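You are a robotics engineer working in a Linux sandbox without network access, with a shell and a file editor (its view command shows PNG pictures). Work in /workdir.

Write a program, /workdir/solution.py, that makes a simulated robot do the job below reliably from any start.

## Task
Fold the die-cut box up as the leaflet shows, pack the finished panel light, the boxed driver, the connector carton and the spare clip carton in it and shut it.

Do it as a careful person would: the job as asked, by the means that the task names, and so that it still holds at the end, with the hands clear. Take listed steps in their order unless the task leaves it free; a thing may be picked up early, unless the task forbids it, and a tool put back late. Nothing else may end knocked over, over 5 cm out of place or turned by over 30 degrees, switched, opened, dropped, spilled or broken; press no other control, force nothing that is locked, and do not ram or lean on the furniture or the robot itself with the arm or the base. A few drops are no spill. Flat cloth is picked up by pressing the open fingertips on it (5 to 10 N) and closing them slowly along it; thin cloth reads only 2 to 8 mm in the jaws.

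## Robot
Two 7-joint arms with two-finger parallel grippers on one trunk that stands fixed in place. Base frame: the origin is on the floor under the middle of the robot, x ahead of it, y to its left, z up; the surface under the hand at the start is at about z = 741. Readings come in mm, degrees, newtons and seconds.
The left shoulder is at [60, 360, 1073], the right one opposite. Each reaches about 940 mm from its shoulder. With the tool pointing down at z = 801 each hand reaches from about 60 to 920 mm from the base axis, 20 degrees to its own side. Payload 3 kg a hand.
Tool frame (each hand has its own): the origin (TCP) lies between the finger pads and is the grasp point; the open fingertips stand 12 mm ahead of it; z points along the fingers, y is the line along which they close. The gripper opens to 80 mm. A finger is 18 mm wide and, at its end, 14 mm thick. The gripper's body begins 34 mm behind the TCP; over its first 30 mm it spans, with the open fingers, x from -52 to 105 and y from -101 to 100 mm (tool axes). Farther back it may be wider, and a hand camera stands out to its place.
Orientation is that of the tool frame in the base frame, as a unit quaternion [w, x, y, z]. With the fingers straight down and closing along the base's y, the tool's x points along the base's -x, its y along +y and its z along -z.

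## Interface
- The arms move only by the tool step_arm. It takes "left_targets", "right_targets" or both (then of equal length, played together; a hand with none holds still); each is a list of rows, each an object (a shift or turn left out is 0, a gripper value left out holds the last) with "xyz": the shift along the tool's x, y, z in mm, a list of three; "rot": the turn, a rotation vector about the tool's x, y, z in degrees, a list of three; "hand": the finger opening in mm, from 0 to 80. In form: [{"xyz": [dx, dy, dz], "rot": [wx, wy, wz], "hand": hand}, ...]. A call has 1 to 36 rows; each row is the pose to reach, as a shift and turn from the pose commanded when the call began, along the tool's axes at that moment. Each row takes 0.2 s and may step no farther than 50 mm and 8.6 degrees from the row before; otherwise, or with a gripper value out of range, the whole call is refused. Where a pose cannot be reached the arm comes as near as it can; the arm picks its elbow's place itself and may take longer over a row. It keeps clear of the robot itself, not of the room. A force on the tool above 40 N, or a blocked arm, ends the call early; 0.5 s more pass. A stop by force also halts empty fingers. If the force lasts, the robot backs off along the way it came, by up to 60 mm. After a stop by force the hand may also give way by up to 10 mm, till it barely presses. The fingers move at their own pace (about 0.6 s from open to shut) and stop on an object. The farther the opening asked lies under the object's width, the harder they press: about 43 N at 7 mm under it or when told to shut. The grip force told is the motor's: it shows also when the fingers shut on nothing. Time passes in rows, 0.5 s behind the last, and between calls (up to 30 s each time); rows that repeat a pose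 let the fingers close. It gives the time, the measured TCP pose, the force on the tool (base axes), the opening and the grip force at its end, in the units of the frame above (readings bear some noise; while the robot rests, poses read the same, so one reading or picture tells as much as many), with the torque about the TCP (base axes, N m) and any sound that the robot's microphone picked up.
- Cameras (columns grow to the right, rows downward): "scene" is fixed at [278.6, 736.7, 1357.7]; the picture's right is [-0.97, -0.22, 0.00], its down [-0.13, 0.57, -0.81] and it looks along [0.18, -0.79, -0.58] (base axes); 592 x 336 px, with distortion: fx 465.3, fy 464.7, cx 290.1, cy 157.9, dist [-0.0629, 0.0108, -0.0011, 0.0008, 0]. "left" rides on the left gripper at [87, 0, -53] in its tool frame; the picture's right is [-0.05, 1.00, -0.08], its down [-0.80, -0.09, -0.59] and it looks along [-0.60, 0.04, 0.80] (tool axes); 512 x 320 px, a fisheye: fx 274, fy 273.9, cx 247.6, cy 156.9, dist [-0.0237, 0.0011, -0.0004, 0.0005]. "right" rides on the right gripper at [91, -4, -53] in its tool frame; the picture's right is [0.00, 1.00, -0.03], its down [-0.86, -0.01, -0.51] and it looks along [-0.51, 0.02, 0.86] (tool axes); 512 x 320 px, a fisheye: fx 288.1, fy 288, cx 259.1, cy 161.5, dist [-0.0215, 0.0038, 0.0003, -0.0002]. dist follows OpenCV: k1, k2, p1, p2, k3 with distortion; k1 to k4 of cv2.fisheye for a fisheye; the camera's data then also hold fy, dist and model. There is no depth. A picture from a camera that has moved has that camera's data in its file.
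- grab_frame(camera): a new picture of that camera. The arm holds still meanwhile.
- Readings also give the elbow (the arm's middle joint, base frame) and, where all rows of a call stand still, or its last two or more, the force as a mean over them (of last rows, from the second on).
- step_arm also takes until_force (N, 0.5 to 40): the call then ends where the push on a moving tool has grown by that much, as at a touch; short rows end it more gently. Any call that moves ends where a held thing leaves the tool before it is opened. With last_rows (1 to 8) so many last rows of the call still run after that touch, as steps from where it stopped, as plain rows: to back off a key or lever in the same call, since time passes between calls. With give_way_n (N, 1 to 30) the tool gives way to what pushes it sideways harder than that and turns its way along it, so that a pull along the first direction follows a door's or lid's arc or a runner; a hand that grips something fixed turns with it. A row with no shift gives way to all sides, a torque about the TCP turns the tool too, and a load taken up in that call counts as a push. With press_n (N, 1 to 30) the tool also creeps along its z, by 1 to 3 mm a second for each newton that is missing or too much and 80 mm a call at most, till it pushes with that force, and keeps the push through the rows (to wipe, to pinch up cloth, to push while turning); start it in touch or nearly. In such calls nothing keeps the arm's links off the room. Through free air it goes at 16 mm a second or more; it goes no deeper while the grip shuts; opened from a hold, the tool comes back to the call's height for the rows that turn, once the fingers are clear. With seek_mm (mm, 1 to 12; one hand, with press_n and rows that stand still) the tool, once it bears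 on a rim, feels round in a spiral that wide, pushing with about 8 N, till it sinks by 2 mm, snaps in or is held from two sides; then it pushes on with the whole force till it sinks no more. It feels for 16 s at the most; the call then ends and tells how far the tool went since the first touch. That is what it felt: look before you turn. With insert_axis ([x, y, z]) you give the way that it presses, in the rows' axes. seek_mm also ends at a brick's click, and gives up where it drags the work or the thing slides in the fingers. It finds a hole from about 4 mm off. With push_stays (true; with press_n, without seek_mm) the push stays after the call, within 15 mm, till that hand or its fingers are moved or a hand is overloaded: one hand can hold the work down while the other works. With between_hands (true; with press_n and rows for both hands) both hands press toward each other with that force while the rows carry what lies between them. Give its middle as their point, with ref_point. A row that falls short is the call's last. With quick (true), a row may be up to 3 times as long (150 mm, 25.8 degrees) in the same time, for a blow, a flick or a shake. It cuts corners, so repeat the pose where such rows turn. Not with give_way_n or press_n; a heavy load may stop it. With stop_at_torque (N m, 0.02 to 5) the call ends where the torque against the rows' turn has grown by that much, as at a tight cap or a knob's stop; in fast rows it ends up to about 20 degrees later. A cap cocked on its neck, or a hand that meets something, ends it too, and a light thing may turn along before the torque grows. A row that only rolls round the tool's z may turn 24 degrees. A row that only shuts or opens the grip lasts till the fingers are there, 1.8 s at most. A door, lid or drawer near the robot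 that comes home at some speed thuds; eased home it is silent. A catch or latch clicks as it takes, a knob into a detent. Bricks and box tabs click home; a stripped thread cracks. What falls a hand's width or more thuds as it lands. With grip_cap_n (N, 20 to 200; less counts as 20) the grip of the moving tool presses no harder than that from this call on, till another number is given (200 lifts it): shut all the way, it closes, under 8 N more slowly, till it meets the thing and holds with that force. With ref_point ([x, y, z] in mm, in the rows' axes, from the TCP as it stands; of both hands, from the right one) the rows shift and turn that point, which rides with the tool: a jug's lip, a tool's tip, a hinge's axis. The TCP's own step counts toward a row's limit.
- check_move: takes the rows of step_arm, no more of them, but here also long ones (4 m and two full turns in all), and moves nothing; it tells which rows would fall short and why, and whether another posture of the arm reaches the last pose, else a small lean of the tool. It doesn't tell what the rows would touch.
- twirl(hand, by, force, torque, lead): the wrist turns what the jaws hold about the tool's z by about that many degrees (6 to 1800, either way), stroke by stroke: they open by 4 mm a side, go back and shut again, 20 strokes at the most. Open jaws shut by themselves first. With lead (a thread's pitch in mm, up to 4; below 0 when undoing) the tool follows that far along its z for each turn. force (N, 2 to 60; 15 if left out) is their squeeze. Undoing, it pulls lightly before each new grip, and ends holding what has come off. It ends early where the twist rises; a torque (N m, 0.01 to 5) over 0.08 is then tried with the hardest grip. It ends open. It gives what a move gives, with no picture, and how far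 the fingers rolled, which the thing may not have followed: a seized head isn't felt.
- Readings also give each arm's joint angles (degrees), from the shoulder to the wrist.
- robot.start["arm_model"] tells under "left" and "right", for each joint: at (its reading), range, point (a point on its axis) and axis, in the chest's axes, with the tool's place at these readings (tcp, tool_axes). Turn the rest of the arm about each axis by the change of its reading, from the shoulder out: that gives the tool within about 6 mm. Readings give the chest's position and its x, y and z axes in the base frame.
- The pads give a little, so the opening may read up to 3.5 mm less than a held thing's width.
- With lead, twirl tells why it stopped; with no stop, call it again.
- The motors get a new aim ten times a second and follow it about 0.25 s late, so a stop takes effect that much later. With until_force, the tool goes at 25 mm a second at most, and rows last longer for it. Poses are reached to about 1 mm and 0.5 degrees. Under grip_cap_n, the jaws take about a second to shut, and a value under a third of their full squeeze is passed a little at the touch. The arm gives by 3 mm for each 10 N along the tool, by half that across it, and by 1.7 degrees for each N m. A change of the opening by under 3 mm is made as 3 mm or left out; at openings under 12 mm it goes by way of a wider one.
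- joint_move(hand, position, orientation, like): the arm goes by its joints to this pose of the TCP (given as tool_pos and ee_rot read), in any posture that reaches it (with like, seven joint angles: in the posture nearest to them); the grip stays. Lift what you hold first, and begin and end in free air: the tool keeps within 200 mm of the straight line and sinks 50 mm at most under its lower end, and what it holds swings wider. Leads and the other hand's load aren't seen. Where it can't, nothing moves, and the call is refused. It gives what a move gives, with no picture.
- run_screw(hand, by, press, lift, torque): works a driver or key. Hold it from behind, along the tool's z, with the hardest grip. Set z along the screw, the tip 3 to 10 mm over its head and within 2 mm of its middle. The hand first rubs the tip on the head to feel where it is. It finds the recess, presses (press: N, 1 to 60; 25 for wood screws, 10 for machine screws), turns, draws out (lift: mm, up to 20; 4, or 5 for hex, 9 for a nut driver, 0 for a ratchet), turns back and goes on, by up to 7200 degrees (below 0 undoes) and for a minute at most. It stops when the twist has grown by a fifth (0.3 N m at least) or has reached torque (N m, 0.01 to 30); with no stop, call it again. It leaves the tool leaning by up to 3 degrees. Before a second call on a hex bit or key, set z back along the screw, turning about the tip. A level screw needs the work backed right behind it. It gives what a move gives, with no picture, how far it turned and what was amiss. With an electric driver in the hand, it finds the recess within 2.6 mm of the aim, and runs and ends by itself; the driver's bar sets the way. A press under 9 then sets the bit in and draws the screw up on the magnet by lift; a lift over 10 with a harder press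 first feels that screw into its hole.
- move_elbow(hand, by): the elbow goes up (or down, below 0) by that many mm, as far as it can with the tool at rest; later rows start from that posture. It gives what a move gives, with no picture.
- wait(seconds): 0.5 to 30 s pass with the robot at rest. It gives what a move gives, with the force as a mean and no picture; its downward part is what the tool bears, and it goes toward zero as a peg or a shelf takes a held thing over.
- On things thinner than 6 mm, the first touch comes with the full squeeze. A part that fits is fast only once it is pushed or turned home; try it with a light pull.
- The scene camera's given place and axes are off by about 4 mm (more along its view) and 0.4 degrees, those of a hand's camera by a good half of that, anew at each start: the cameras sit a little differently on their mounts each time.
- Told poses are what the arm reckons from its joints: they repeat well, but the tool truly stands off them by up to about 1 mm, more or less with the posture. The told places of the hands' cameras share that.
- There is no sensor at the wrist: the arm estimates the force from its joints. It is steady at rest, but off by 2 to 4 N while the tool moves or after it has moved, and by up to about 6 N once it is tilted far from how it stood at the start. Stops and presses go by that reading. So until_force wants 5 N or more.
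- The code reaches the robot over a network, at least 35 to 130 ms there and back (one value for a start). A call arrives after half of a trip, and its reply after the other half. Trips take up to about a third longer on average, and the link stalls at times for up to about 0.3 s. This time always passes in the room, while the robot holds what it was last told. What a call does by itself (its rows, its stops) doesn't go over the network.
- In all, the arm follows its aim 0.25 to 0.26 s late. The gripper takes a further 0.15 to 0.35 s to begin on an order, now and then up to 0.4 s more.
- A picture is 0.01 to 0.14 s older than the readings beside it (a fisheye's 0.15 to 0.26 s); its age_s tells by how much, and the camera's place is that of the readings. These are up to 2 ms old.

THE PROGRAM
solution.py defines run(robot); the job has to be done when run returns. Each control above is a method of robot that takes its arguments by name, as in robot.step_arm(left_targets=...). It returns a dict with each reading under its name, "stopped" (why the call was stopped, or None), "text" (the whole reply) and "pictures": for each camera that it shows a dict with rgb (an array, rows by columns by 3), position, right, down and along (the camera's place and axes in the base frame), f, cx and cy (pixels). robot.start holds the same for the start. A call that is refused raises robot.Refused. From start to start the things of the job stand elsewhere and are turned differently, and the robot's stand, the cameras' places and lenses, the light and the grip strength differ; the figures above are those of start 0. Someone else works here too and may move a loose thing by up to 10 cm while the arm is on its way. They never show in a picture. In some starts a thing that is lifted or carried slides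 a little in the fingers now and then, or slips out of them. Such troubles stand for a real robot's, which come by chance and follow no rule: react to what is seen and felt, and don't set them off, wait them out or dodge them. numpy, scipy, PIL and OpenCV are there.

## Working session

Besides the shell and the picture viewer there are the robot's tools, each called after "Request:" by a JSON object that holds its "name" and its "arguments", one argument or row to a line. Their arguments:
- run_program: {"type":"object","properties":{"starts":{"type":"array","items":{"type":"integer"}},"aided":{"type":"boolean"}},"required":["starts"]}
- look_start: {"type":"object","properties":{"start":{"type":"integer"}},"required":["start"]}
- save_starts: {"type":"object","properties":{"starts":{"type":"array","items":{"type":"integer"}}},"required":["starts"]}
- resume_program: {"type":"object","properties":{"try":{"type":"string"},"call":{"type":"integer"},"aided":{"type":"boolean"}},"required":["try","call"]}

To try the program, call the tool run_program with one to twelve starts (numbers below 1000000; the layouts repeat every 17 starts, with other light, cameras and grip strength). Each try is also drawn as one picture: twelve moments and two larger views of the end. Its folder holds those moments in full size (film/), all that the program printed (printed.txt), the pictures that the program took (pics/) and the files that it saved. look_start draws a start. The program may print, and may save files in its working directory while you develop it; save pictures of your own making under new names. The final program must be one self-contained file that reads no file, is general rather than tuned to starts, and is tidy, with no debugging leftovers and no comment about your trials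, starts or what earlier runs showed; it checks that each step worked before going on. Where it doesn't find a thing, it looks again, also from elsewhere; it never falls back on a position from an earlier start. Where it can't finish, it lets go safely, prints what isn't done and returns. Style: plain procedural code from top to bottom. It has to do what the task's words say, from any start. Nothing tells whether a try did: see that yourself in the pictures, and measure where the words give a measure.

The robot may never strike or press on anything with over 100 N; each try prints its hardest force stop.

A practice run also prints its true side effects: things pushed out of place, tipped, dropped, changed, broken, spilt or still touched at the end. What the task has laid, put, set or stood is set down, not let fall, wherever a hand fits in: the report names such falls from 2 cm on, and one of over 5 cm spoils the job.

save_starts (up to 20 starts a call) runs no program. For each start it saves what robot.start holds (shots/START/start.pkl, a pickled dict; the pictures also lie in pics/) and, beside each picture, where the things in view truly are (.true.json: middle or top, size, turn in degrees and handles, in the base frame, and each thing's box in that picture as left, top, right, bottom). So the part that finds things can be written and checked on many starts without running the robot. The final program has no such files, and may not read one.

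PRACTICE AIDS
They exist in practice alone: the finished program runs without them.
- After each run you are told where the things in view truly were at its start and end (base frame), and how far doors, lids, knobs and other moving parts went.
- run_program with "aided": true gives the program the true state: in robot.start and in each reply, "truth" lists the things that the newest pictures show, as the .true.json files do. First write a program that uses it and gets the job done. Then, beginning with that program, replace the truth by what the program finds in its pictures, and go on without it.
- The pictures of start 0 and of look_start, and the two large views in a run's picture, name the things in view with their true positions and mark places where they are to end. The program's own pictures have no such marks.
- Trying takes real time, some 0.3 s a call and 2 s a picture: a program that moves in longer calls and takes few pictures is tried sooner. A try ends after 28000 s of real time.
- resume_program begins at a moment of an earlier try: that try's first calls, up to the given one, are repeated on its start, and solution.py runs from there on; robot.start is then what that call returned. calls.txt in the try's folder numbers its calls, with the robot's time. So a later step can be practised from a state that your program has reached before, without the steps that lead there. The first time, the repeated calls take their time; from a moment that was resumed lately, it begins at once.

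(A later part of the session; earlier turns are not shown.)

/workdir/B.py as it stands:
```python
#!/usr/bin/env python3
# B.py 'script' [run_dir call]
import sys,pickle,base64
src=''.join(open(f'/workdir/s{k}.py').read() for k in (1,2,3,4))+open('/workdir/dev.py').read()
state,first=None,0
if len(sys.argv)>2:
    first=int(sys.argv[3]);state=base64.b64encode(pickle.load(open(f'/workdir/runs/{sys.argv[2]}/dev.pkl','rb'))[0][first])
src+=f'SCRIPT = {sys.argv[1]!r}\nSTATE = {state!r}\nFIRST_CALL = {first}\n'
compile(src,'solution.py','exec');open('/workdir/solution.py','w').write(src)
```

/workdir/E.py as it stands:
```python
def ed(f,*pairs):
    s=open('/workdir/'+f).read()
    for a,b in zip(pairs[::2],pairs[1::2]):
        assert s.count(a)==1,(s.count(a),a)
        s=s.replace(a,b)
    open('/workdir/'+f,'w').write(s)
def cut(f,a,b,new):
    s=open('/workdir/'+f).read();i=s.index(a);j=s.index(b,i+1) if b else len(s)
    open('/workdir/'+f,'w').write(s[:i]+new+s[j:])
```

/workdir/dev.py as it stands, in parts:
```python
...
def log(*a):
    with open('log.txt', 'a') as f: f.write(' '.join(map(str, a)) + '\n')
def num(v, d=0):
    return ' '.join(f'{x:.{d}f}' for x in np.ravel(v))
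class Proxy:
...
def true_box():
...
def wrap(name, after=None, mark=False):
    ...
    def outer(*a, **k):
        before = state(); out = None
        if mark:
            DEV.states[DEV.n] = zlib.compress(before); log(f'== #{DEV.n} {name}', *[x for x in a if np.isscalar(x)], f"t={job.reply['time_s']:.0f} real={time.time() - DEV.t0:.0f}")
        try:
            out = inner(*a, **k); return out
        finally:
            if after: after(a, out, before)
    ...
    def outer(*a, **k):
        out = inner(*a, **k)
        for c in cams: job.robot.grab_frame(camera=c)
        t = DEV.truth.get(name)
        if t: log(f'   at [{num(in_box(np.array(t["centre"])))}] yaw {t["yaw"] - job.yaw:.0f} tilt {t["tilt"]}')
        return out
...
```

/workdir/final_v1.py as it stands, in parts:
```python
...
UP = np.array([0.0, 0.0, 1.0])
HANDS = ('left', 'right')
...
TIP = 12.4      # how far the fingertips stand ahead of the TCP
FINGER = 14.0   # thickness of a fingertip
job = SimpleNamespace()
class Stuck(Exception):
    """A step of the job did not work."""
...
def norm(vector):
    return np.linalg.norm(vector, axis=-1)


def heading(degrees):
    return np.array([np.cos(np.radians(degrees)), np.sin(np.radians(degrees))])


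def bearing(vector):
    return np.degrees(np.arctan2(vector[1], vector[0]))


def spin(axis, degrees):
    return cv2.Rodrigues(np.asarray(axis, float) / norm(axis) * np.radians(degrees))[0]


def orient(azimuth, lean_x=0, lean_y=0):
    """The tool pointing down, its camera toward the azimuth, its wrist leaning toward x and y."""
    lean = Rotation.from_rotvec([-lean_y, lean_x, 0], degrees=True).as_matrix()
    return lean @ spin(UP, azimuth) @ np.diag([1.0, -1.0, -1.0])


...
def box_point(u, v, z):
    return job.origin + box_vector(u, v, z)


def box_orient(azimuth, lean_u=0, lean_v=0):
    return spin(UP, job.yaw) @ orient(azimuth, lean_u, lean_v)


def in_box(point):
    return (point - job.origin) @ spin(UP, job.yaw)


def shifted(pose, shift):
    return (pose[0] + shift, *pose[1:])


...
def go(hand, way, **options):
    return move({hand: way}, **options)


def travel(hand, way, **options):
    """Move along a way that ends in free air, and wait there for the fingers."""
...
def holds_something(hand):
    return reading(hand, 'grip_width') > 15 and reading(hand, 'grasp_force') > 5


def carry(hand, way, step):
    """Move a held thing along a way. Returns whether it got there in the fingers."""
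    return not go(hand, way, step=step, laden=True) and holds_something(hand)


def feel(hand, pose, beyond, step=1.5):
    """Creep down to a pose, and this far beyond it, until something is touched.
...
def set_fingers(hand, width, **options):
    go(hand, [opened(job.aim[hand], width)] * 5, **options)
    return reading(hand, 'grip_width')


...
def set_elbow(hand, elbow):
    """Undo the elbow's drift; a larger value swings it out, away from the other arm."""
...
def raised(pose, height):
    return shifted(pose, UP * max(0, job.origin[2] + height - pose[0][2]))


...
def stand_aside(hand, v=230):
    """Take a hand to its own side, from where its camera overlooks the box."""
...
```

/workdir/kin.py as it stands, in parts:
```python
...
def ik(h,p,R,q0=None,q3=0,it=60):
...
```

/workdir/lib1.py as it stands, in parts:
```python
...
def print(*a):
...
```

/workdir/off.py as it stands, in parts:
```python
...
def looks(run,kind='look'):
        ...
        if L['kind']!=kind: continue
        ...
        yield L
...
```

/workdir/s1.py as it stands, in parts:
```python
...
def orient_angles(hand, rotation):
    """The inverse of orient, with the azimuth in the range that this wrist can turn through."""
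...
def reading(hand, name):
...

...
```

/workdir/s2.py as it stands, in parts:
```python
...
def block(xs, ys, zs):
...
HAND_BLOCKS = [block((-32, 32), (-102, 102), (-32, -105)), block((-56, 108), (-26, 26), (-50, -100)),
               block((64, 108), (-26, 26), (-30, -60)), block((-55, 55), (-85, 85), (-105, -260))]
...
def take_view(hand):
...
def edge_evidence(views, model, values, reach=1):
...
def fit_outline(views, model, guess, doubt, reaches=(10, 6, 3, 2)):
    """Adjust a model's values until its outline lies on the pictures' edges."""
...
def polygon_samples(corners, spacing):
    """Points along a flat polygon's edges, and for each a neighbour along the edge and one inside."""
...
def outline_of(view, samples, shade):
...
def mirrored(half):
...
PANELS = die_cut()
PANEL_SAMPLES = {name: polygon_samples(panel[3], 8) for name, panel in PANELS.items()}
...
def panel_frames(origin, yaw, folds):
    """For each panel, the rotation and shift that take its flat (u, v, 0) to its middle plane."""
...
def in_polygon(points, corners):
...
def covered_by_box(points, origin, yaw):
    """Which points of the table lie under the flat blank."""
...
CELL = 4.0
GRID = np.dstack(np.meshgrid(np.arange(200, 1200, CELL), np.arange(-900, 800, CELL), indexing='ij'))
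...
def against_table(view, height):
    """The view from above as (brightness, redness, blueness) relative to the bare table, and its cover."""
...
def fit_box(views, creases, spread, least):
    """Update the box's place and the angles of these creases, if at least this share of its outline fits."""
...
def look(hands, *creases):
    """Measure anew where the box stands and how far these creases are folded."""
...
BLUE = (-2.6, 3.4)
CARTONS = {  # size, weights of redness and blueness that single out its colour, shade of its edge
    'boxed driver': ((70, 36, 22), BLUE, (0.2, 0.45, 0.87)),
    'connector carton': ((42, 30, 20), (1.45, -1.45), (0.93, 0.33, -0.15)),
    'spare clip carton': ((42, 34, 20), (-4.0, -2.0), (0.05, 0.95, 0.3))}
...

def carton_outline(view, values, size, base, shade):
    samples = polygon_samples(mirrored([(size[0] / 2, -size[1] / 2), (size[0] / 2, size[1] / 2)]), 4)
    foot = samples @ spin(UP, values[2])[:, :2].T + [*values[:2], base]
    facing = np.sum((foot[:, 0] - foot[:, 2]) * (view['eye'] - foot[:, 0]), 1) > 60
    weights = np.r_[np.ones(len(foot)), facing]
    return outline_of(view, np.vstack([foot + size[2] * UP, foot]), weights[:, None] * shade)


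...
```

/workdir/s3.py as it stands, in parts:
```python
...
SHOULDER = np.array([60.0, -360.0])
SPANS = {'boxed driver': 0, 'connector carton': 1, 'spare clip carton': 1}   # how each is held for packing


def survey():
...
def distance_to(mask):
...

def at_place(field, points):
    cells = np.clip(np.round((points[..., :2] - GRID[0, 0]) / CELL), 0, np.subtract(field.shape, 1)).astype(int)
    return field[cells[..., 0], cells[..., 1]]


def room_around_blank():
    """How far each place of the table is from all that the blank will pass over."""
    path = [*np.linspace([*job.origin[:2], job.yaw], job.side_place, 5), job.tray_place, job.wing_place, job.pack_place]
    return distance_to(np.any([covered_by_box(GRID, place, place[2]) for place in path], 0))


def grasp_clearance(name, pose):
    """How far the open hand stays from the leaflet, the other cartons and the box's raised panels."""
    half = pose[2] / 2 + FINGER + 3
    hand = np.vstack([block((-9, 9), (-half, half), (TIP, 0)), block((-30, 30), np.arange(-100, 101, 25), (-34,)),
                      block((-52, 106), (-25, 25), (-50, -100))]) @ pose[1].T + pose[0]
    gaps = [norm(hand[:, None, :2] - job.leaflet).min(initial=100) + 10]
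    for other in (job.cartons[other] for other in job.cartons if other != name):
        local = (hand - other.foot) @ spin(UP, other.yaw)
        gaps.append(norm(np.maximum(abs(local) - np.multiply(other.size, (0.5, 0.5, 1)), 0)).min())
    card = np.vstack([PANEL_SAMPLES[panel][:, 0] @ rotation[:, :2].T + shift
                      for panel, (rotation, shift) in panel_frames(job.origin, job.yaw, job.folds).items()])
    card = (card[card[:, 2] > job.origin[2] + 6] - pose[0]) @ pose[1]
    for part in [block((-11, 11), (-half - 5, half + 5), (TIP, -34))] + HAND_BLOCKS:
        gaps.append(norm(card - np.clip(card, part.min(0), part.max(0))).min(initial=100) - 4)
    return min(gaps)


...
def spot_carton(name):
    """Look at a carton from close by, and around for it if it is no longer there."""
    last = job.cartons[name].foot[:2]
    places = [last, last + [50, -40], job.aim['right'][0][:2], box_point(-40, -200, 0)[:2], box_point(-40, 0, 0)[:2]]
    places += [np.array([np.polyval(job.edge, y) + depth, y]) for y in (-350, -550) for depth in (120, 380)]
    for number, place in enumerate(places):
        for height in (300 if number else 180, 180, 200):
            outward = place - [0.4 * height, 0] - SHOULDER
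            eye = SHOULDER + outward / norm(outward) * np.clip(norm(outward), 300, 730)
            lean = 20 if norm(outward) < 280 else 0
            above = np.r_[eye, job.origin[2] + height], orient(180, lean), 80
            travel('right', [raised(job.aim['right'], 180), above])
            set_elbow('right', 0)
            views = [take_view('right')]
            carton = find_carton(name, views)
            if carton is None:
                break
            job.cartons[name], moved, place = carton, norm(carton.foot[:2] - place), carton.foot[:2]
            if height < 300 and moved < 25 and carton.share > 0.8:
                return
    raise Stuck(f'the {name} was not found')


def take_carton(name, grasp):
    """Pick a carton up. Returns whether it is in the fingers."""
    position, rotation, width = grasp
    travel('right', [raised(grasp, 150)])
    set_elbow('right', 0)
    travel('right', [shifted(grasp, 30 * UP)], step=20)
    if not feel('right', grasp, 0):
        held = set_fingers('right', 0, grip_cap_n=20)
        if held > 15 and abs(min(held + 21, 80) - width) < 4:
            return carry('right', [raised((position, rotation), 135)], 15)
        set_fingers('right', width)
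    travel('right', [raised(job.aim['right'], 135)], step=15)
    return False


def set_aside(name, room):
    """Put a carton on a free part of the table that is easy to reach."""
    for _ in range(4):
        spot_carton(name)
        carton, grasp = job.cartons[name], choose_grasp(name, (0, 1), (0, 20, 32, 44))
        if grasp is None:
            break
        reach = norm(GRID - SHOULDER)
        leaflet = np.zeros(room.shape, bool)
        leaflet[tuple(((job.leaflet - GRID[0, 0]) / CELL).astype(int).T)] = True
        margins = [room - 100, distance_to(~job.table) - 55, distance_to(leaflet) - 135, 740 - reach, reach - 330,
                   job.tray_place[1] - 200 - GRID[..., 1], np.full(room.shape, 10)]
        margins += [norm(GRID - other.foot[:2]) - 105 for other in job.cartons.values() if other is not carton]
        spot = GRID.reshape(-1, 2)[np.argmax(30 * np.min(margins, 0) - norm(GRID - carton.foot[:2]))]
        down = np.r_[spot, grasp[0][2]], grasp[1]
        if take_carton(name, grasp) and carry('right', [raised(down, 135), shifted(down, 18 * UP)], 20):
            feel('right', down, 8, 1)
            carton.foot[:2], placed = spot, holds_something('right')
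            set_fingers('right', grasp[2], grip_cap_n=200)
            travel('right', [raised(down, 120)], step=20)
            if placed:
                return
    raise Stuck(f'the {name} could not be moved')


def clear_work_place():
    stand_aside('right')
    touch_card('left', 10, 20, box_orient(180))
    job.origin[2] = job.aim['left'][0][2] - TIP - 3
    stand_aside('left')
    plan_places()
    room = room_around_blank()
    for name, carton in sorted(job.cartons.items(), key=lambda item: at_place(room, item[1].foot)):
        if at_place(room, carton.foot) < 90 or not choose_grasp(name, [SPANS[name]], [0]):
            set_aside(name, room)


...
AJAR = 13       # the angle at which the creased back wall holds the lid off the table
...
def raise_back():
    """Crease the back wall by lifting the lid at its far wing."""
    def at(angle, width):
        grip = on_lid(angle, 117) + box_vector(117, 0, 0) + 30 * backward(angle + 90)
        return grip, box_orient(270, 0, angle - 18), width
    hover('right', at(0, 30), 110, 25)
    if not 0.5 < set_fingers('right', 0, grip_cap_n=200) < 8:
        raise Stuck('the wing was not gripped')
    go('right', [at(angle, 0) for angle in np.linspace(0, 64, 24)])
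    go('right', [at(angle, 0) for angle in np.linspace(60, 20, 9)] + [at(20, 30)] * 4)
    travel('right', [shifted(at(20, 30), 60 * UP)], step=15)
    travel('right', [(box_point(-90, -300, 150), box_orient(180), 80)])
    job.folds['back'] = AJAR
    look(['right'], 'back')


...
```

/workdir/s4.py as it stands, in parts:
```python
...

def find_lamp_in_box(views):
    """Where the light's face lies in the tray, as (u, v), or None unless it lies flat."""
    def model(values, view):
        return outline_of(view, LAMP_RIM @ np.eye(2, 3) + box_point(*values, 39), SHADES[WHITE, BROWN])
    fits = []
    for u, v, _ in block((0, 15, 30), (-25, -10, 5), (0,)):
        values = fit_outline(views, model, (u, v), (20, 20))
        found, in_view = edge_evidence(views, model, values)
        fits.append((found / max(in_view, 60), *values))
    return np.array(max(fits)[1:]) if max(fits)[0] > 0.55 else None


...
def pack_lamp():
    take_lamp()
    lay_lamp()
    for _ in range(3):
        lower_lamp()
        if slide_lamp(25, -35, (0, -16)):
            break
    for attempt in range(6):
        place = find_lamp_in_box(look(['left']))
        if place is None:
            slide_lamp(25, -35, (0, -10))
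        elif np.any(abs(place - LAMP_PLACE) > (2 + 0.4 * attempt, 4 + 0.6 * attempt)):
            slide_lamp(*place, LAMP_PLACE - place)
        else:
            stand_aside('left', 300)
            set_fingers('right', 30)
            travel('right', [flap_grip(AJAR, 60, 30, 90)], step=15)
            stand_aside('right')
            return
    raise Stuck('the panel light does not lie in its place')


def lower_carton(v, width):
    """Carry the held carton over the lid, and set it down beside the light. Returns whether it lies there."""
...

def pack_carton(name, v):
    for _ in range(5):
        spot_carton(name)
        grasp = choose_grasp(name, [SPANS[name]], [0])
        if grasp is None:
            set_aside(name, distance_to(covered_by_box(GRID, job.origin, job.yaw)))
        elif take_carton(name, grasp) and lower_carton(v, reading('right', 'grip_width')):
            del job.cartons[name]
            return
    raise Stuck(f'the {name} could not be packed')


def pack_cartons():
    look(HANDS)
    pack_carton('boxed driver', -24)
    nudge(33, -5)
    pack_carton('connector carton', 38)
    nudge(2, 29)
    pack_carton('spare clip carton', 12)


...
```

```bash
cd /workdir
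python3 - <<'EOF'
from E import *
cut('s3.py','def at_place(','def room_around_blank','''def cells_of(points):
    cells = np.clip(np.round((points[..., :2] - GRID[0, 0]) / CELL), 0, np.subtract(GRID.shape[:2], 1))
    return tuple(cells.astype(int).T)


def marked(points):
    mask = np.zeros(GRID.shape[:2], bool)
    mask[cells_of(points)] = True
    return mask


''')
cut('s3.py','def grasp_clearance(','def take_carton','''def standing_card():
    """Points along the edges of the walls, wings and flap that have been folded up."""
    points = np.vstack([PANEL_SAMPLES[panel][:, 0] @ rotation[:, :2].T + shift
                        for panel, (rotation, shift) in panel_frames(job.origin, job.yaw, job.folds).items()
                        if panel not in LYING_PANELS])
    return points[points[:, 2] > job.origin[2] + 6]


def other_cartons(name):
    return [carton for other, carton in job.cartons.items() if other != name]


def leeway(name, pose):
    """How far the right hand stays from the end of its reach, the leaflet, the other cartons and the box."""
    position, rotation, width = pose
    half = width / 2 + FINGER + 3
    hand = np.vstack([block((-9, 9), (-half, half), (TIP, 0)), block((-30, 30), np.arange(-100, 101, 25), (-34,)),
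                      block((-52, 106), (-25, 25), (-50, -100))]) @ rotation.T + position
    gaps = [776 - norm(position[:2] - 210 * rotation[:2, 2] - SHOULDER),
            norm(hand[:, None, :2] - job.leaflet).min(initial=100) + 10]
    for other in other_cartons(name):
        local = (hand - other.foot) @ spin(UP, other.yaw)
        gaps.append(norm(np.maximum(abs(local) - np.multiply(other.size, (0.5, 0.5, 1)), 0)).min())
    card = (standing_card()[:, None] - position - np.outer((0, 30, 60), UP)) @ rotation
    for part in [block((-11, 11), (-half - 5, half + 5), (TIP, -34))] + HAND_BLOCKS:
        gaps.append(norm(card - np.clip(card, part.min(0), part.max(0))).min(initial=100) - 2)
    return min(gaps)


def choose_pose(name, height, jaws, leans):
    """The best pose this high over a carton's foot with one of these (azimuth, opening) and leans, or None."""
    carton = job.cartons[name]
    point, outward = carton.foot + height * carton.tilt[:, 2], bearing(carton.foot[:2] - SHOULDER)
    options = []
    for azimuth, width in jaws:
        twist = (azimuth - outward - 85) % 360 + 85
        for lean in leans if twist < 378 and 100 < twist + outward < 420 else ():
            pose = point, carton.tilt @ orient(azimuth, *-lean * heading(azimuth)), width
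            gap = leeway(name, pose)
            if gap > 4:
                options.append((abs(lean) + width / 4 + abs(twist - 200) / 20 - 3 * min(gap, 20), pose))
    return min(options, key=lambda option: option[0])[1] if options else None


def choose_grasp(name, spans, leans):
    """The best grasp with the jaws along the carton's length (span 0) or width (span 1), or None."""
    carton = job.cartons[name]
    jaws = [(carton.yaw + 90 * span + turn, min(carton.size[span] + 20, 80)) for span in spans for turn in (90, 270)]
    return choose_pose(name, max(20, carton.size[2] - 6), jaws, leans)


def spot_carton(name):
    """Look at a carton from close by, and around for it from two sides if it is no longer there."""
    last, here = job.cartons[name].foot[:2], job.aim['right'][0][:2]
    places = [last, last, here, here, box_point(0, -200, 0)[:2], box_point(-40, 0, 0)[:2]]
    places += [np.array([np.polyval(job.edge, y) + depth, y]) for y in (-350, -550) for depth in (120, 380)]
    for number, place in enumerate(places):
        azimuth = 180 + 90 * (number % 2)
        for height in (300 if number else 180, 180, 200):
            outward = place + 0.4 * height * heading(azimuth) - SHOULDER
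            eye = SHOULDER + outward / norm(outward) * np.clip(norm(outward), 300, 730)
            lean = 20 if norm(outward) < 280 and azimuth == 180 else 0
            above = np.r_[eye, job.origin[2] + height], orient(azimuth, lean), 80
            travel('right', [raised(job.aim['right'], 180), above])
            set_elbow('right', 0)
            carton = find_carton(name, [take_view('right')])
            if carton is None:
                break
            job.cartons[name], moved, place = carton, norm(carton.foot[:2] - place), carton.foot[:2]
            if height < 300 and moved < 25 and carton.share > 0.8:
                return
    raise Stuck(f'the {name} was not found')


''')
cut('s3.py','def set_aside(','def clear_work_place','''def drag_carton(name):
    """Slide a carton under the shut fingers, out of a place that is too tight for a grasp."""
    carton = job.cartons[name]
    pose = choose_pose(name, carton.size[2] + 16, [(azimuth, 0) for azimuth in range(0, 360, 15)], LEANS)
    shifts = [np.r_[70 * heading(direction), 0] for direction in range(0, 360, 15)]
    shifts = [shift for shift in shifts if pose and leeway(name, shifted(pose, shift)) > 4]
    if not shifts:
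        raise Stuck(f'the {name} lies where the hand cannot get at it')
    things = np.vstack([job.leaflet, standing_card()[:, :2], *(other.foot[:2] for other in other_cartons(name))])
    tightness = 1 / (distance_to(~job.table | marked(things)) + CELL)
    shift = min(shifts, key=lambda shift: tightness[cells_of(np.linspace(pose[0], pose[0] + shift, 12))].sum())
    travel('right', [raised(pose, 160)])
    set_elbow('right', 0)
    travel('right', [shifted(pose, 10 * UP)], step=15)
    if feel('right', pose, in_box(carton.foot)[2] + 10, 0.8):
        pressed = shifted(job.aim['right'], -1.5 * UP)
        go('right', [pressed], step=0.5)
        go('right', [shifted(pressed, shift)], step=4, until_force=12)
    travel('right', [raised(job.aim['right'], 160)], step=15)


def set_aside(name, room):
    """Put a carton on a free part of the table that is easy to reach."""
    for _ in range(6):
        spot_carton(name)
        carton, grasp = job.cartons[name], choose_grasp(name, (0, 1), LEANS)
        if grasp is None:
            drag_carton(name)
            continue
        reach = norm(GRID - SHOULDER)
        margins = [room - 100, distance_to(~job.table) - 55, distance_to(marked(job.leaflet)) - 135, 740 - reach,
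                   reach - 330, job.tray_place[1] - 200 - GRID[..., 1], np.full(room.shape, 10)]
        margins += [norm(GRID - other.foot[:2]) - 105 for other in other_cartons(name)]
        spot = GRID.reshape(-1, 2)[np.argmax(30 * np.min(margins, 0) - norm(GRID - carton.foot[:2]))]
        foot = np.r_[spot, job.origin[2]]
        down = foot + (grasp[0] - carton.foot) @ carton.tilt, carton.tilt.T @ grasp[1]
        if take_carton(name, grasp) and carry('right', [raised(down, 135), shifted(down, 18 * UP)], 20):
            feel('right', down, 8, 1)
            carton.foot, placed = foot, holds_something('right')
            set_fingers('right', grasp[2], grip_cap_n=200)
            travel('right', [raised(down, 120)], step=20)
            if placed:
                return
    raise Stuck(f'the {name} could not be moved')


''')
ed('s3.py',"key=lambda item: at_place(room, item[1].foot)","key=lambda item: room[cells_of(item[1].foot)]",
 "if at_place(room, carton.foot) < 90","if room[cells_of(carton.foot)] < 90",
 "# how each is held for packing\n","# how each is held for packing\nLEANS = (0, -20, 20, 32, 44)    # how far the hand may lean, away from its camera, to get at a carton\n")
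cut('s2.py','CARTONS = {','def find_lamp','''CARTONS = {  # size, weights of redness and blueness that single out its colour, shades of its edge on table and card
    'boxed driver': ((70, 36, 22), BLUE, (0.2, 0.45, 0.87), (-0.85, -0.4, 0.35)),
    'connector carton': ((42, 30, 20), (1.45, -1.45), (0.93, 0.33, -0.15), (0.55, -0.45, -0.7)),
    'spare clip carton': ((42, 34, 20), (-4.0, -2.0), (0.05, 0.95, 0.3), (-0.98, 0, -0.2))}
LYING_PANELS = ('floor', 'back', 'lid')


''')
cut('s2.py','def carton_outline(',None,'''def carton_outline(view, foot, rotation, size, inner_shade, outer_shade):
    samples = polygon_samples(mirrored([(size[0] / 2, -size[1] / 2), (size[0] / 2, size[1] / 2)]), 4)
    bottom = samples @ rotation[:, :2].T + foot
    facing = np.sum((bottom[:, 0] - bottom[:, 2]) * (view['eye'] - bottom[:, 0]), 1)[:, None] > 60
    shades = np.vstack([np.where(facing, inner_shade, outer_shade), facing * outer_shade])
    return outline_of(view, np.vstack([bottom + size[2] * rotation[:, 2], bottom]), shades)


def carton_spots(name, view):
    """Where this view shows the two most vivid patches of a carton's colour and size."""
    size, hue, *_ = CARTONS[name]
    tones, seen = against_table(view, job.origin[2] + 20)
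    colour = tones[..., 1:] @ hue
    coloured = ndimage.binary_closing(colour > 1, iterations=2) & seen & (norm(GRID - job.rack[:2]) > 140)
    patches = ndimage.label(coloured)[0]
    areas = np.bincount(patches.ravel()) * CELL ** 2 / (size[0] * size[1])
    vivid = np.bincount(patches.ravel(), (colour ** 2 * job.table).ravel()) * (0.25 < areas) * (areas < 3)
    return [GRID[patches == number].mean(0) for number in np.argsort(-vivid)[:2] if vivid[number] > vivid.max() / 2]


def resting_place(view, spot):
    """The foot and the tilt of a carton that shows at this spot, and whether it lies on the box's card."""
    eye, foot = view['eye'] - 20 * UP, np.r_[spot, job.origin[2]]
    for panel in LYING_PANELS:
        rotation, shift = panel_frames(job.origin, job.yaw, job.folds)[panel]
        start, ray = (eye - shift) @ rotation, (foot - eye) @ rotation
        hit = start + ray * (1.5 - start[2]) / ray[2]
        if in_polygon(hit[:2], PANELS[panel][3]):
            return rotation @ hit + shift, rotation @ spin(UP, -job.yaw), True
    return foot, np.eye(3), False


def find_carton(name, views):
    """A carton that lies on any of its faces, or None."""
    size, _, *shades = CARTONS[name]
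    fits = []
    for foot, tilt, in_the_box in (resting_place(view, spot) for view in views for spot in carton_spots(name, view)):
        for order in ((0, 1, 2), (0, 2, 1), (1, 2, 0)):
            lying = np.take(size, order)

            def model(values, view):
                return carton_outline(view, foot + tilt[:, :2] @ values[:2], tilt @ spin(UP, values[2]), lying,
                                      shades[0], shades[in_the_box])
            for yaw in range(0, 180, 20):
                values = fit_outline(views, model, [0, 0, yaw], (20, 20, 30), (6, 4, 2))
                found, in_view = edge_evidence(views, model, values)
                fits.append(SimpleNamespace(foot=foot + tilt[:, :2] @ values[:2], tilt=tilt, yaw=values[2], size=lying,
                                            share=found / max(in_view, 30) + 0.1 * (order[2] == 2)))
    return max((fit for fit in fits if fit.share > 0.55), key=lambda fit: fit.share, default=None)
''')
ed('s4.py','''    for _ in range(5):
        spot_carton(name)
        grasp = choose_grasp(name, [SPANS[name]], [0])''','''    for attempt in range(6):
        if attempt:
            travel('right', [raised(job.aim['right'], 235)])
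            stand_aside('right', 400)
            look(HANDS, 'back')
        spot_carton(name)
        grasp = choose_grasp(name, [SPANS[name]], [0])''',
'''    look(['left'])
    upright = box_orient(180)
    position''','''    look(['left'], 'back')
    upright = box_orient(180)
    position''')
EOF
grep -n "pack_cartons\|^DONE" runs/094_*/log.txt | cut -c1-110; cat kin.py | head -70
```

```text
runs/094_start69/log.txt:527:== #571 pack_cartons t=1112 real=1635
runs/094_start69/log.txt:628:DONE
runs/094_start70/log.txt:498:== #538 pack_cartons t=1075 real=1569
runs/094_start70/log.txt:596:DONE
runs/094_start71/log.txt:491:== #532 pack_cartons t=1051 real=1527
runs/094_start71/log.txt:588:DONE
runs/094_start72/log.txt:526:== #571 pack_cartons t=1148 real=1649
runs/094_start72/log.txt:627:DONE
runs/094_start73/log.txt:516:== #560 pack_cartons t=1096 real=1559
runs/094_start73/log.txt:615:DONE
runs/094_start75/log.txt:509:== #550 pack_cartons t=1125 real=1608
runs/094_start75/log.txt:611:DONE
runs/094_start76/log.txt:497:== #538 pack_cartons t=1111 real=1589
runs/094_start76/log.txt:598:DONE
runs/094_start78/log.txt:521:== #563 pack_cartons t=1104 real=1612
runs/094_start78/log.txt:621:DONE
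runs/094_start79/log.txt:517:== #559 pack_cartons t=1125 real=1592
runs/094_start79/log.txt:619:DONE
runs/094_start81/log.txt:517:== #561 pack_cartons t=1102 real=1615
runs/094_start81/log.txt:617:DONE
runs/094_start83/log.txt:512:== #554 pack_cartons t=1130 real=1595
runs/094_start83/log.txt:614:DONE
runs/094_start84/log.txt:501:== #544 pack_cartons t=1068 real=1558
runs/094_start84/log.txt:598:DONE
import numpy as np
from scipy.spatial.transform import Rotation as Rot
A=[0,0,0,82.5,-82.5,0,88];Dd=[333,0,316,0,384,0,0];AL=np.radians([0,-90,90,90,-90,90,90])
LO=np.array([-164,-99,-164,6,-164,-33,-209.]);HI=np.array([164,99,164,174,164,179,119.])
def std(h,r):
    s=-1 if h=='left' else 1
    return np.radians([s*r[0],r[1],s*r[2],-r[3],s*r[4],180-r[5],s*(r[6]+45)])
def frames(h,r):
    q=std(h,r);T=np.eye(4);T[:3,3]=[60,360 if h=='left' else -360,740];F=[]
    for a,d,al,t in zip(A,Dd,AL,q):
        c,s,ca,sa=np.cos(t),np.sin(t),np.cos(al),np.sin(al)
        T=T@np.array([[c,-s,0,a],[s*ca,c*ca,-sa,-d*sa],[s*sa,c*sa,ca,d*ca],[0,0,0,1]]);F.append(T)
    t=np.radians(180+(45 if h=='left' else -45));c,s=np.cos(t),np.sin(t)
    F.append(T@np.array([[c,-s,0,0],[s,c,0,0],[0,0,1,207],[0,0,0,1]]))
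    return F
SG={'left':np.array([-1,1,-1,-1,-1,-1,-1]),'right':np.array([1,1,1,-1,1,-1,1])}
def ik(h,p,R,q0=None,q3=0,it=60):
    if q0 is None:
        az=np.degrees(np.arctan2(p[1]-(360 if h=='left' else -360),p[0]-60));s=SG[h][0]
        yaw=np.degrees(np.arctan2(-R[0,1],R[1,1])) if abs(R[2,1])<abs(R[2,0]) else np.degrees(np.arctan2(-R[1,0],-R[0,0]))
        q0=np.array([s*az,30,0,110,0,40,(s*(az-yaw)+225)%360-225.])
    q=np.array(q0,float)
    if q3 is not None:q[2]=q3
    for i in range(it):
        F=frames(h,q);T=F[-1]
        e=np.r_[p-T[:3,3],300*Rot.from_matrix(R@T[:3,:3].T).as_rotvec()]
        if np.linalg.norm(e)<0.2:break
        J=np.array([np.r_[np.cross(f[:3,2],T[:3,3]-f[:3,3]),300*f[:3,2]] for f in F[:7]]).T*SG[h]
        if q3 is not None:J[:,2]=0
        dq=np.degrees(J.T@np.linalg.solve(J@J.T+200*np.eye(6),e))
        at=((q<=LO+.01)&(dq<0))|((q>=HI-.01)&(dq>0))
        if at.any():
            J[:,at]=0;dq=np.degrees(J.T@np.linalg.solve(J@J.T+200*np.eye(6),e))
        q=np.clip(q+dq*min(1,15/np.abs(dq).max()),LO,HI);q[3]=max(q[3],28)
    return q,np.linalg.norm(e)
def seg(a,b,r,n=5): return [np.r_[np.array(a)+(np.array(b)-np.array(a))*t,r] for t in np.linspace(0,1,n)]
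SPH={2:seg([0,0,-220],[0,0,-70],62),3:seg([0,0,-60],[0,0,60],62),4:seg([0,0,-310],[0,0,-210],60)+seg([0,80,-200],[0,80,-60],32,6)+seg([0,60,0],[0,85,0],48,2)+seg([0,25,-180],[0,55,-130],42,2),
 5:seg([0,0,-70],[0,0,10],50)+seg([40,0,0],[88,0,0],48,2),6:seg([0,0,-45],[0,0,80],46,6),
 7:seg([0,-75,-80],[0,75,-80],32,8)+seg([0,-82,-54],[0,82,-54],22,10)+seg([30,0,-120],[60,0,-120],32,2)+seg([87,0,-53],[87,0,-53],21,1)+seg([35,0,-85],[75,0,-60],8,4)}
SPH[7]=[s for s in SPH[7] if s[2]!=-120]
SPH[7]+=seg([-36,0,-75],[-36,0,-75],20,1)
def spheres(h,q,w=80):
    F=frames(h,q);o=[];L=[]
    for k,s in SPH.items():
        s=np.array(s+([x for g in (-1,1) for x in seg([0,g*(w/2+14),-28],[0,g*(w/2+7),3],11,3)]+seg([0,35*SG[h][0]*-1,-125],[0,60*SG[h][0]*-1,-125],32,2) if k==7 else []))
        if h=='left' and k==4:s[:,1]*=-1
        if h=='left' and k==5:s[:,2]*=-1
        o.append(np.c_[s[:,:3]@F[k][:3,:3].T+F[k][:3,3],s[:,3]]);L+=[k+1]*len(s)
    return np.vstack(o),L
def clearance(qL,qR,wl=80,wr=80):
    a,la=spheres('left',qL,wl);b,lb=spheres('right',qR,wr)
    d=np.linalg.norm(a[:,None,:3]-b[None,:,:3],axis=2)-a[:,None,3]-b[None,:,3]
    i,j=np.unravel_index(d.argmin(),d.shape)
    return round(d.min()),la[i],lb[j]
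Z=np.array([0,0,1.])
def unit(v):
    v=np.asarray(v,float);return v/np.linalg.norm(v)
def rot(axis,deg): return Rot.from_rotvec(unit(axis)*np.radians(deg)).as_matrix()
def tool(cam,lean=(0,0)):
    """cam: azimuth of tool x (deg); lean: degrees that the wrist leans toward +u,+v"""
    R=rot(Z,cam)@np.diag([1.,-1,-1]);a=np.hypot(*lean)
    return rot([-lean[1],lean[0],0],a)@R if a else R
def pair(c,L,R):
    c=np.array([c[0],c[1],741.])
    qL,eL=ik('left',c+L[0],tool(*L[1:]));qR,eR=ik('right',c+R[0],tool(*R[1:]))
    return clearance(qL,qR),round(eL),round(eR),qL.round().astype(int).tolist(),qR.round().astype(int).tolist()
def show(name,L,R,cs=((500,50),(500,-140),(590,50),(590,-140))):
    o=[pair(c,L,R) for c in cs]
    print(name.ljust(14),' | '.join(f"{x[0][0]:4d}({x[0][1]}{x[0][2]}) e{x[1]},{x[2]} q4 {x[3][3]},{x[4][3]}" for x in o),'q7',o[0][3][6],o[0][4][6])
def pair2(c,L,R,q3=(0,0)):
```

```bash
cd /workdir && python3 - <<'EOF'
from E import *
cut('s4.py','def pack_carton(','def pack_cartons','''def pack_carton(name, v):
    for _ in range(6):
        spot_carton(name)
        grasp = choose_grasp(name, [SPANS[name]], [0])
        if grasp is None:
            set_aside(name, distance_to(covered_by_box(GRID, job.origin, job.yaw)))
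        elif take_carton(name, grasp):
            if lower_carton(v, reading('right', 'grip_width')):
                del job.cartons[name]
                return
            job.cartons[name].foot = job.aim['right'][0]
            stand_aside('right', 400)
            look(HANDS, 'back')
    raise Stuck(f'the {name} could not be packed')


''')
ed('s3.py',"""    last, here = job.cartons[name].foot[:2], job.aim['right'][0][:2]
    places = [last, last, here, here, box_point(0, -200, 0)[:2], box_point(-40, 0, 0)[:2]]
""","""    last = job.cartons[name].foot[:2]
    places = [last, last, job.aim['right'][0][:2], box_point(0, -200, 0)[:2], box_point(-40, 0, 0)[:2]]
""")
open('dev.py','a').write('''def slip_at(*places):
    """Practice: the next carries lose their carton over these places (u, v, azimuth, height)."""
    inner, places = globals()['lower_carton'], list(places)
    def outer(v, width):
        if not places or places[0] is None:
            places[:1] = []
            return inner(v, width)
        u, v, az, z = places.pop(0)
        look(['left'], 'back')
        carry('right', [(box_point(u, v, 135), box_orient(az)), (box_point(u, v, z), box_orient(az))], 25)
        set_fingers('right', width + 8); travel('right', [raised(job.aim['right'], 135)]); log('DROPPED', u, v, az)
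        return False
    globals()['lower_carton'] = outer
wrap('drag_carton', mark=True)
wrap('choose_pose', lambda a, out, before: log('POSE', len(a[2]), out and num(orient_angles('right', out[1])) + f' w{out[2]} gap {leeway(a[0], out):.0f} at [{num(in_box(out[0]))}]'))
''')
EOF
python3 - <<'EOF'
from off import *
import kin
# 2. 'back' from the left view
for run in ('runs/094_start69','runs/094_start72','runs/094_start76','runs/094_start83','runs/093_start60'):
    first=[int(l.split('#')[1].split()[0]) for l in open(run+'/log.txt') if 'pack_cartons' in l or 'shut_lid t' in l]
    for L in looks(run):
        if first[0]<L['n']<first[1] and list(L['args'][0])==['left']:
            st=zlib.decompress(L['state']);out=[]
            for cr,b in (((),13),(('back',),13),(('back',),2)):
                vars(job).update(pickle.loads(st));job.folds['back']=b
                ok=fit_box(L['views'],cr,24,0.6);t=true_box()
                out.append(f"{ok} e[{num((job.origin-t[0])[:2],1)} {job.yaw-t[1]:.1f}] b{job.folds['back']:.0f}")
            print(run[-2:],L['n'],' | '.join(out))
EOF
```

```text
69 585 True e[2.7 0.2 0.4] b13 | True e[2.7 0.2 0.4] b12 | True e[2.7 0.2 0.4] b0
69 606 True e[2.9 -0.1 0.5] b13 | True e[2.9 -0.1 0.5] b12 | True e[2.9 -0.1 0.5] b0
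69 628 True e[2.6 0.1 0.4] b13 | True e[2.6 0.1 0.4] b12 | True e[2.6 0.1 0.4] b0
72 586 True e[1.4 -0.3 -0.0] b13 | True e[1.4 -0.3 -0.0] b12 | True e[1.4 -0.3 -0.0] b0
72 608 True e[1.3 -0.2 -0.0] b13 | True e[1.3 -0.2 -0.0] b12 | True e[1.3 -0.2 -0.0] b0
72 629 True e[1.3 -0.3 0.0] b13 | True e[1.3 -0.3 0.0] b12 | True e[1.3 -0.3 0.0] b0
76 552 True e[2.9 0.9 0.2] b13 | True e[2.9 0.9 0.2] b12 | True e[2.9 0.9 0.2] b0
76 577 True e[2.5 1.0 0.2] b13 | True e[2.5 1.0 0.2] b12 | True e[2.5 1.0 0.2] b0
76 598 True e[2.4 1.1 0.0] b13 | True e[2.4 1.1 0.0] b12 | True e[2.4 1.1 0.0] b0
83 568 True e[2.3 0.3 -0.1] b13 | True e[2.3 0.3 -0.1] b12 | True e[2.1 0.2 -0.1] b0
83 590 True e[2.1 0.3 -0.2] b13 | True e[2.1 0.3 -0.2] b12 | True e[2.1 0.3 -0.3] b0
83 612 True e[2.3 0.1 -0.2] b13 | True e[2.3 0.1 -0.2] b12 | True e[2.4 0.2 -0.2] b0
60 567 True e[2.5 -0.6 0.6] b13 | True e[2.5 -0.6 0.6] b12 | True e[2.5 -0.6 0.6] b0
60 588 True e[2.4 -0.8 0.4] b13 | True e[2.4 -0.8 0.4] b12 | True e[2.4 -0.8 0.4] b0
60 610 True e[2.2 -0.6 0.4] b13 | True e[2.2 -0.6 0.4] b12 | True e[2.2 -0.6 0.4] b0
60 639 True e[2.5 -0.7 0.6] b13 | True e[2.5 -0.7 0.6] b12 | True e[2.5 -0.7 0.6] b0
```

```bash
cd /workdir && cat > cov.py <<'EOF'
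from off import *
import kin
rng=np.random.default_rng(0)
job.leaflet=np.zeros((0,2));job.yaw=0
job.folds={n:90 for n in PANELS};job.folds.update(floor=0,back=13,lid=0,flap=60)
for origin in ((470,0),(600,-90)):
    job.origin=np.array([*origin,741.]);bad=[]
    print('origin',origin)
    for u in range(-200,281,20):
        row=''
        for v in range(-470,-100,10):
            inside=abs(u)<115 and v>-332
            if (100<abs(u)<135 and v>-345) or (abs(u)<135 and -345<v<-315) or box_point(u,v,0)[0]<origin[0]-170: row+='#';continue
            job.folds['back']=7 if inside else 13
            foot=box_point(u,v,3+(-97.5-v)*np.tan(np.radians(7)) if inside else 0)
            job.cartons={'c':SimpleNamespace(foot=foot,tilt=spin([-1,0,0],7*inside),yaw=rng.uniform(0,180),size=np.array([42,34,20]))}
            g=choose_grasp('c',(0,1),LEANS);c='.'
            if g is None:
                g=choose_pose('c',36,[(a,0) for a in range(0,360,15)],LEANS);c='d'
            if g is None: c='X'
            else:
                for p in (g,raised(g,160)):
                    a=orient_angles('right',p[1]);az=bearing(p[0][:2]-SHOULDER)
                    q,e=kin.ik('right',p[0],p[1],[az,30,0,110,0,40,az-(a[0]-180)],None)
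                    if e>3: c='!';bad.append((u,v,num(a),num(q),round(e)))
            row+=c
        print(f'{u:5d}',row)
    print(*bad[:12],sep='\n')
EOF
time python3 cov.py
```

```text
origin (470, 0)
 -200 #####################################
 -180 #####################################
 -160 ..!.......!!!!!!!!!!!!!!!!!!!!d.!d.d.
 -140 !!!!!!...!!!!!!!!!!!!!!!!!d!ddddddddd
 -120 ..........dXX########################
 -100 .........dXXX###XXXXXXXXXXXXXXddddddX
  -80 .........dXXX###dddd.d..dd..dd.ddd.dX
  -60 .........dXXX###dd............d..dddX
  -40 ........ddXXX###...................dd
  -20 ......dd.dXXX###d....................
    0 .....dddddXXX###d....................
   20 ........ddXXX###.....................
   40 .........dXXX###d...................d
   60 ........ddXXX###d...........dd..d.ddX
   80 .........dXXX###ddd..d...ddddd..ddddX
  100 .........dXXX###XXXXXXXXXXXXXXddddddX
  120 ..........ddX########################
  140 ...........dddddddddddd.dddddd..d.ddd
  160 .................d..d.d....dd.d..dddd
  180 ....................................d
  200 .....................................
  220 .....................................
  240 .....................................
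  260 .....................................
  280 .....................................
(-160, -450, '187 -0 -0', '-21 15 2 174 3 -8 -29', 6)
(-160, -370, '237 -11 -17', '-74 -88 76 174 90 103 -124', 28)
(-160, -360, '180 -20 -0', '-37 28 43 174 35 -33 -33', 54)
(-160, -350, '244 -9 -18', '-70 -89 76 174 90 105 -127', 25)
(-160, -340, '186 -20 -2', '-34 28 43 174 34 -33 -34', 53)
(-160, -330, '221 -15 -13', '-68 44 63 174 43 -33 -97', 30)
(-160, -330, '221 -15 -13', '-60 -79 78 174 93 85 -98', 50)
(-160, -320, '212 -17 -10', '-57 39 59 174 38 -33 -75', 41)
(-160, -310, '335 -40 18', '102 56 -25 174 40 -33 -102', 32)
(-160, -300, '187 -20 -3', '57 29 -45 174 -31 -33 40', 49)
(-160, -290, '180 -20 0', '82 35 -66 174 -46 -33 70', 41)
(-160, -280, '346 -43 11', '113 59 -31 174 30 -33 -96', 41)
origin (600, -90)
 -200 #####################################
 -180 #####################################
 -160 ...............!.d!d.!!dd.d.!.d!ddd!.
 -140 ............ddddd!!!!!!!!!!!d!ddddddd
 -120 ..........dXX########################
 -100 .........dXXX###XXXXXXXXXXXXXXddddddX
  -80 ........ddXXX###dd.d.d.d.d.dd.ddd.ddX
  -60 ......d..dXXX###d..........d.d....d.X
  -40 .......dddXXX###....................d
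  -20 ........ddXXX###d....................
    0 .......dddXXX###....................d
   20 .....d.d.dXXX###..................d..
   40 ........ddXXX###.....................
   60 .........dXXX###d.................ddX
   80 ........ddXXX###ddddd.d...dd.d...dddX
  100 .........dXXX###XXXXXXXXXXXXXXddddddX
  120 ..........ddX########################
  140 ...........ddddddXXXXXXXXXd.ddddddddd
  160 ............dddddddddddd.dddddddddddd
  180 ..............ddddddd.dddd.ddd....d..
  200 ....................d.d....d......d..
  220 ................d.....d...d..d....d..
  240 .....................................
  260 .....................................
  280 d.d..................................
(-160, -320, '338 -41 17', '75 54 -57 165 -7 -33 -110', 75)
(-160, -320, '338 -41 17', '85 13 -76 174 22 -33 -166', 22)
(-160, -290, '348 -43 9', '71 43 -53 165 -2 -33 -129', 90)
(-160, -290, '348 -43 9', '-36 -1 47 174 28 -33 -185', 31)
(-160, -260, '336 -40 18', '82 56 -49 165 9 -33 -109', 43)
(-160, -250, '375 -42 -11', '-54 35 36 163 -16 -33 -209', 85)
(-160, -250, '375 -42 -11', '-90 9 78 174 -22 -33 -187', 28)
(-160, -190, '349 -43 8', '95 59 -55 164 -4 -33 -101', 51)
(-160, -190, '349 -43 8', '111 43 -91 174 -25 -33 -109', 5)
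(-160, -160, '382 -41 -16', '-35 33 39 162 -1 -33 -209', 92)
(-160, -160, '382 -41 -16', '46 -1 -37 174 -14 -33 -178', 28)
(-160, -120, '374 -31 -8', '39 28 -11 160 8 -33 -170', 36)
real	0m50.444s
user	0m50.482s
sys	0m0.051s
```

```bash
cd /workdir && python3 - <<'EOF'
from off import *
import kin
for az,leans in ((180,(20,0,-20)),(360,(0,20,32,44)),(270,(-20,20,44)),(315,(20,44)),(120,(-20,44))):
  for lean in leans:
    o=[]
    for z in (20,160):
        for r in range(200,600,10):
            R=orient(az,*-lean*heading(az));p=np.array([60+r,-360,741.+z])
            q,e=kin.ik('right',p,R,[0,30,0,110,0,40,-(az-180)],0)
            if e<1: o.append((r,round(norm(p[:2]-210*R[:2,2]-SHOULDER))));break
    print(az,lean,o)
EOF
```

```text
180 20 [(210, 282), (220, 292)]
180 0 [(280, 280), (300, 300)]
180 -20 [(370, 298), (370, 298)]
360 0 [(280, 280), (300, 300)]
360 20 [(370, 298), (370, 298)]
360 32 [(520, 409), (400, 289)]
360 44 [(540, 394)]
270 -20 [(200, 213), (280, 289)]
270 20 [(200, 213), (280, 289)]
270 44 [(200, 248), (240, 281)]
315 20 [(200, 158), (330, 284)]
315 44 [(220, 156), (320, 240)]
120 -20 [(520, 488), (320, 291)]
120 44 [(200, 301), (200, 301)]/workdir/kin.py:34: RuntimeWarning: divide by zero encountered in scalar divide
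  q=np.clip(q+dq*min(1,15/np.abs(dq).max()),LO,HI);q[3]=max(q[3],28)
```

```bash
cd /workdir && python3 - <<'EOF'
from E import *
ed('s3.py',"""    gaps = [776 - norm(position[:2] - 210 * rotation[:2, 2] - SHOULDER),
            norm(hand[:, None, :2] - job.leaflet).min(initial=100) + 10]
""","""    reach, wrist_reach = (norm(position[:2] - back * rotation[:2, 2] - SHOULDER) for back in (0, 210))
    gaps = [776 - wrist_reach, wrist_reach - (410 if reach - wrist_reach > 80 else 290),
            norm(hand[:, None, :2] - job.leaflet).min(initial=100) + 10]
""","from the end of its reach","from the limits of its reach")
ed('s4.py',"    look(['left'], 'back')\n","    job.folds['back'] = AJAR\n    look(['left'])\n")
ed('dev.py',"        look(['left'], 'back')\n","        job.folds['back'] = AJAR; look(['left'])\n")
EOF
python3 cov.py 2>/dev/null | grep -E '!|^\(|origin| -1[46]0 '
./B.py "slip_at((-30,-240,200,135),(175,-280,145,25),None,(-10,-290,220,135),(-60,-400,225,135),None,(20,-200,160,135),(75,-300,225,135),None); rest('pack_cartons')" 094_start71 532
```

```text
origin (470, 0)
 -160 .....d.ddddXXXXXXXXXXXXXXddddddddddd.
 -140 ......dddddXXXXXXXXXXXXXXXXXXXXdddddd
origin (600, -90)
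 -160 ...............d.ddd.dddd.d...ddddd.d
 -140 ............dddddXXXXXXXXXdXddddddddd
```

Request:
{"name": "resume_program", "arguments": {
  "try": "094_start71",
  "call": 532,
  "aided": true
}}

```text
start 71: the program ran to its end; ended at 1229 s after 99 calls; force stops 0; side effects: pz joiner was dropped, not set down; connector carton was let fall 11 cm into its place; picture: runs/097_start71/film.png
truly, at the start (base frame, mm): die-cut box middle [662.0, 85.0, 749.0], turned 171.0 degrees; finished panel light middle [669.0, 366.0, 836.0], turned 3.0 degrees; die-cut box inside top [661.0, 83.0, 750.0], turned 171.0 degrees; boxed driver middle [934.0, -260.0, 758.0], turned 78.0 degrees; connector carton middle [757.0, -503.0, 757.0], turned -8.0 degrees; spare clip carton middle [749.0, -401.0, 757.0], turned 81.0 degrees; die-cut box right side middle [517.0, 107.0, 749.0], turned to 0.0 degrees (shut 90.0, open 0.0); die-cut box right front ear middle [536.0, 229.0, 749.0], turned to 0.0 degrees (shut 90.0, open 0.0); spring clip middle [596.0, 357.0, 835.0], turned to -0.0 degrees (shut 0.0, open 140.0); die-cut box right lid wing middle [490.0, -138.0, 749.0], turned to 0.0 degrees (shut 90.0, open 0.0); die-cut box right back ear middle [498.0, -15.0, 749.0], turned to 0.0 degrees (shut 90.0, open 0.0); die-cut box lid flap middle [607.0, -269.0, 749.0], turned to 0.0 degrees (shut 90.0, open 0.0); die-cut box lid middle [625.0, -156.0, 749.0], turned to 0.0 degrees (shut 90.0, open 0.0); die-cut box front wall middle [681.0, 208.0, 749.0], turned to -0.0 degrees (shut 90.0, open 0.0); die-cut box wall top middle [685.0, 237.0, 749.0], turned to -0.0 degrees (shut 90.0, open 0.0); die-cut box back wall middle [643.0, -38.0,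 749.0], turned to -0.0 degrees (shut 90.0, open 0.0)
truly, at the end (base frame, mm): die-cut box middle [619.0, 3.0, 749.0], turned 180.0 degrees; finished panel light middle [646.0, -7.0, 768.0], turned 180.0 degrees; die-cut box inside top [619.0, 2.0, 750.0], turned 180.0 degrees; boxed driver middle [534.0, -50.0, 761.0], turned 90.0 degrees; connector carton middle [608.0, -287.0, 761.0], turned 39.0 degrees; spare clip carton middle [648.0, -540.0, 757.0], turned 82.0 degrees; die-cut box right lid wing middle [502.0, -243.0, 771.0], turned to 89.3 degrees (shut 90.0, open 0.0); die-cut box lid flap middle [617.0, -345.0, 767.0], turned to 56.6 degrees (shut 90.0, open 0.0); die-cut box lid middle [617.0, -240.0, 750.0], turned to -3.0 degrees (shut 90.0, open 0.0); die-cut box right back ear middle [528.0, -90.0, 775.0], turned to 89.5 degrees (shut 90.0, open 0.0); die-cut box left lid wing middle [733.0, -244.0, 771.0], turned to 88.5 degrees (shut 90.0, open 0.0); die-cut box back wall middle [618.0, -121.0, 750.0], turned to 2.4 degrees (shut 90.0, open 0.0); die-cut box wall top middle [620.0, 98.0, 802.0], turned to 79.4 degrees (shut 90.0, open 0.0); die-cut box front wall middle [620.0, 101.0, 775.0], turned to 89.6 degrees (shut 90.0, open 0.0); die-cut box inner wall middle [620.0, 94.0, 777.0], turned to 99.7 degrees (shut 90.0, open 0.0); die-cut box left back ear middle [709.0, -92.0, 776.0], turned to 89.0 degrees (shut 90.0, open 0.0)
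truly, parts that move: die-cut box right side turns from 90 (shut) to 0 (open) degrees: 0 at the start, 0 to 145.3 on the way, 89.7 at the end; die-cut box right front ear turns from 90 (shut) to 0 (open) degrees: 0 at the start, -23.3 to 168.3 on the way, 89.6 at the end; spring clip turns from 0 (shut) to 140 (open) degrees: -0 at the start, -0 to -0 on the way, -0 at the end; die-cut box right lid wing turns from 90 (shut) to 0 (open) degrees: 0 at the start, -0.2 to 166.7 on the way, 89.3 at the end; die-cut box right back ear turns from 90 (shut) to 0 (open) degrees: 0 at the start, -23.3 to 169.2 on the way, 89.5 at the end; die-cut box lid flap turns from 90 (shut) to 0 (open) degrees: 0 at the start, -1.2 to 73.6 on the way, 56.6 at the end; die-cut box lid turns from 90 (shut) to 0 (open) degrees: 0 at the start, -3 to 10.5 on the way, -3 at the end; die-cut box front wall turns from 90 (shut) to 0 (open) degrees: -0 at the start, -0 to 91 on the way, 89.6 at the end
```

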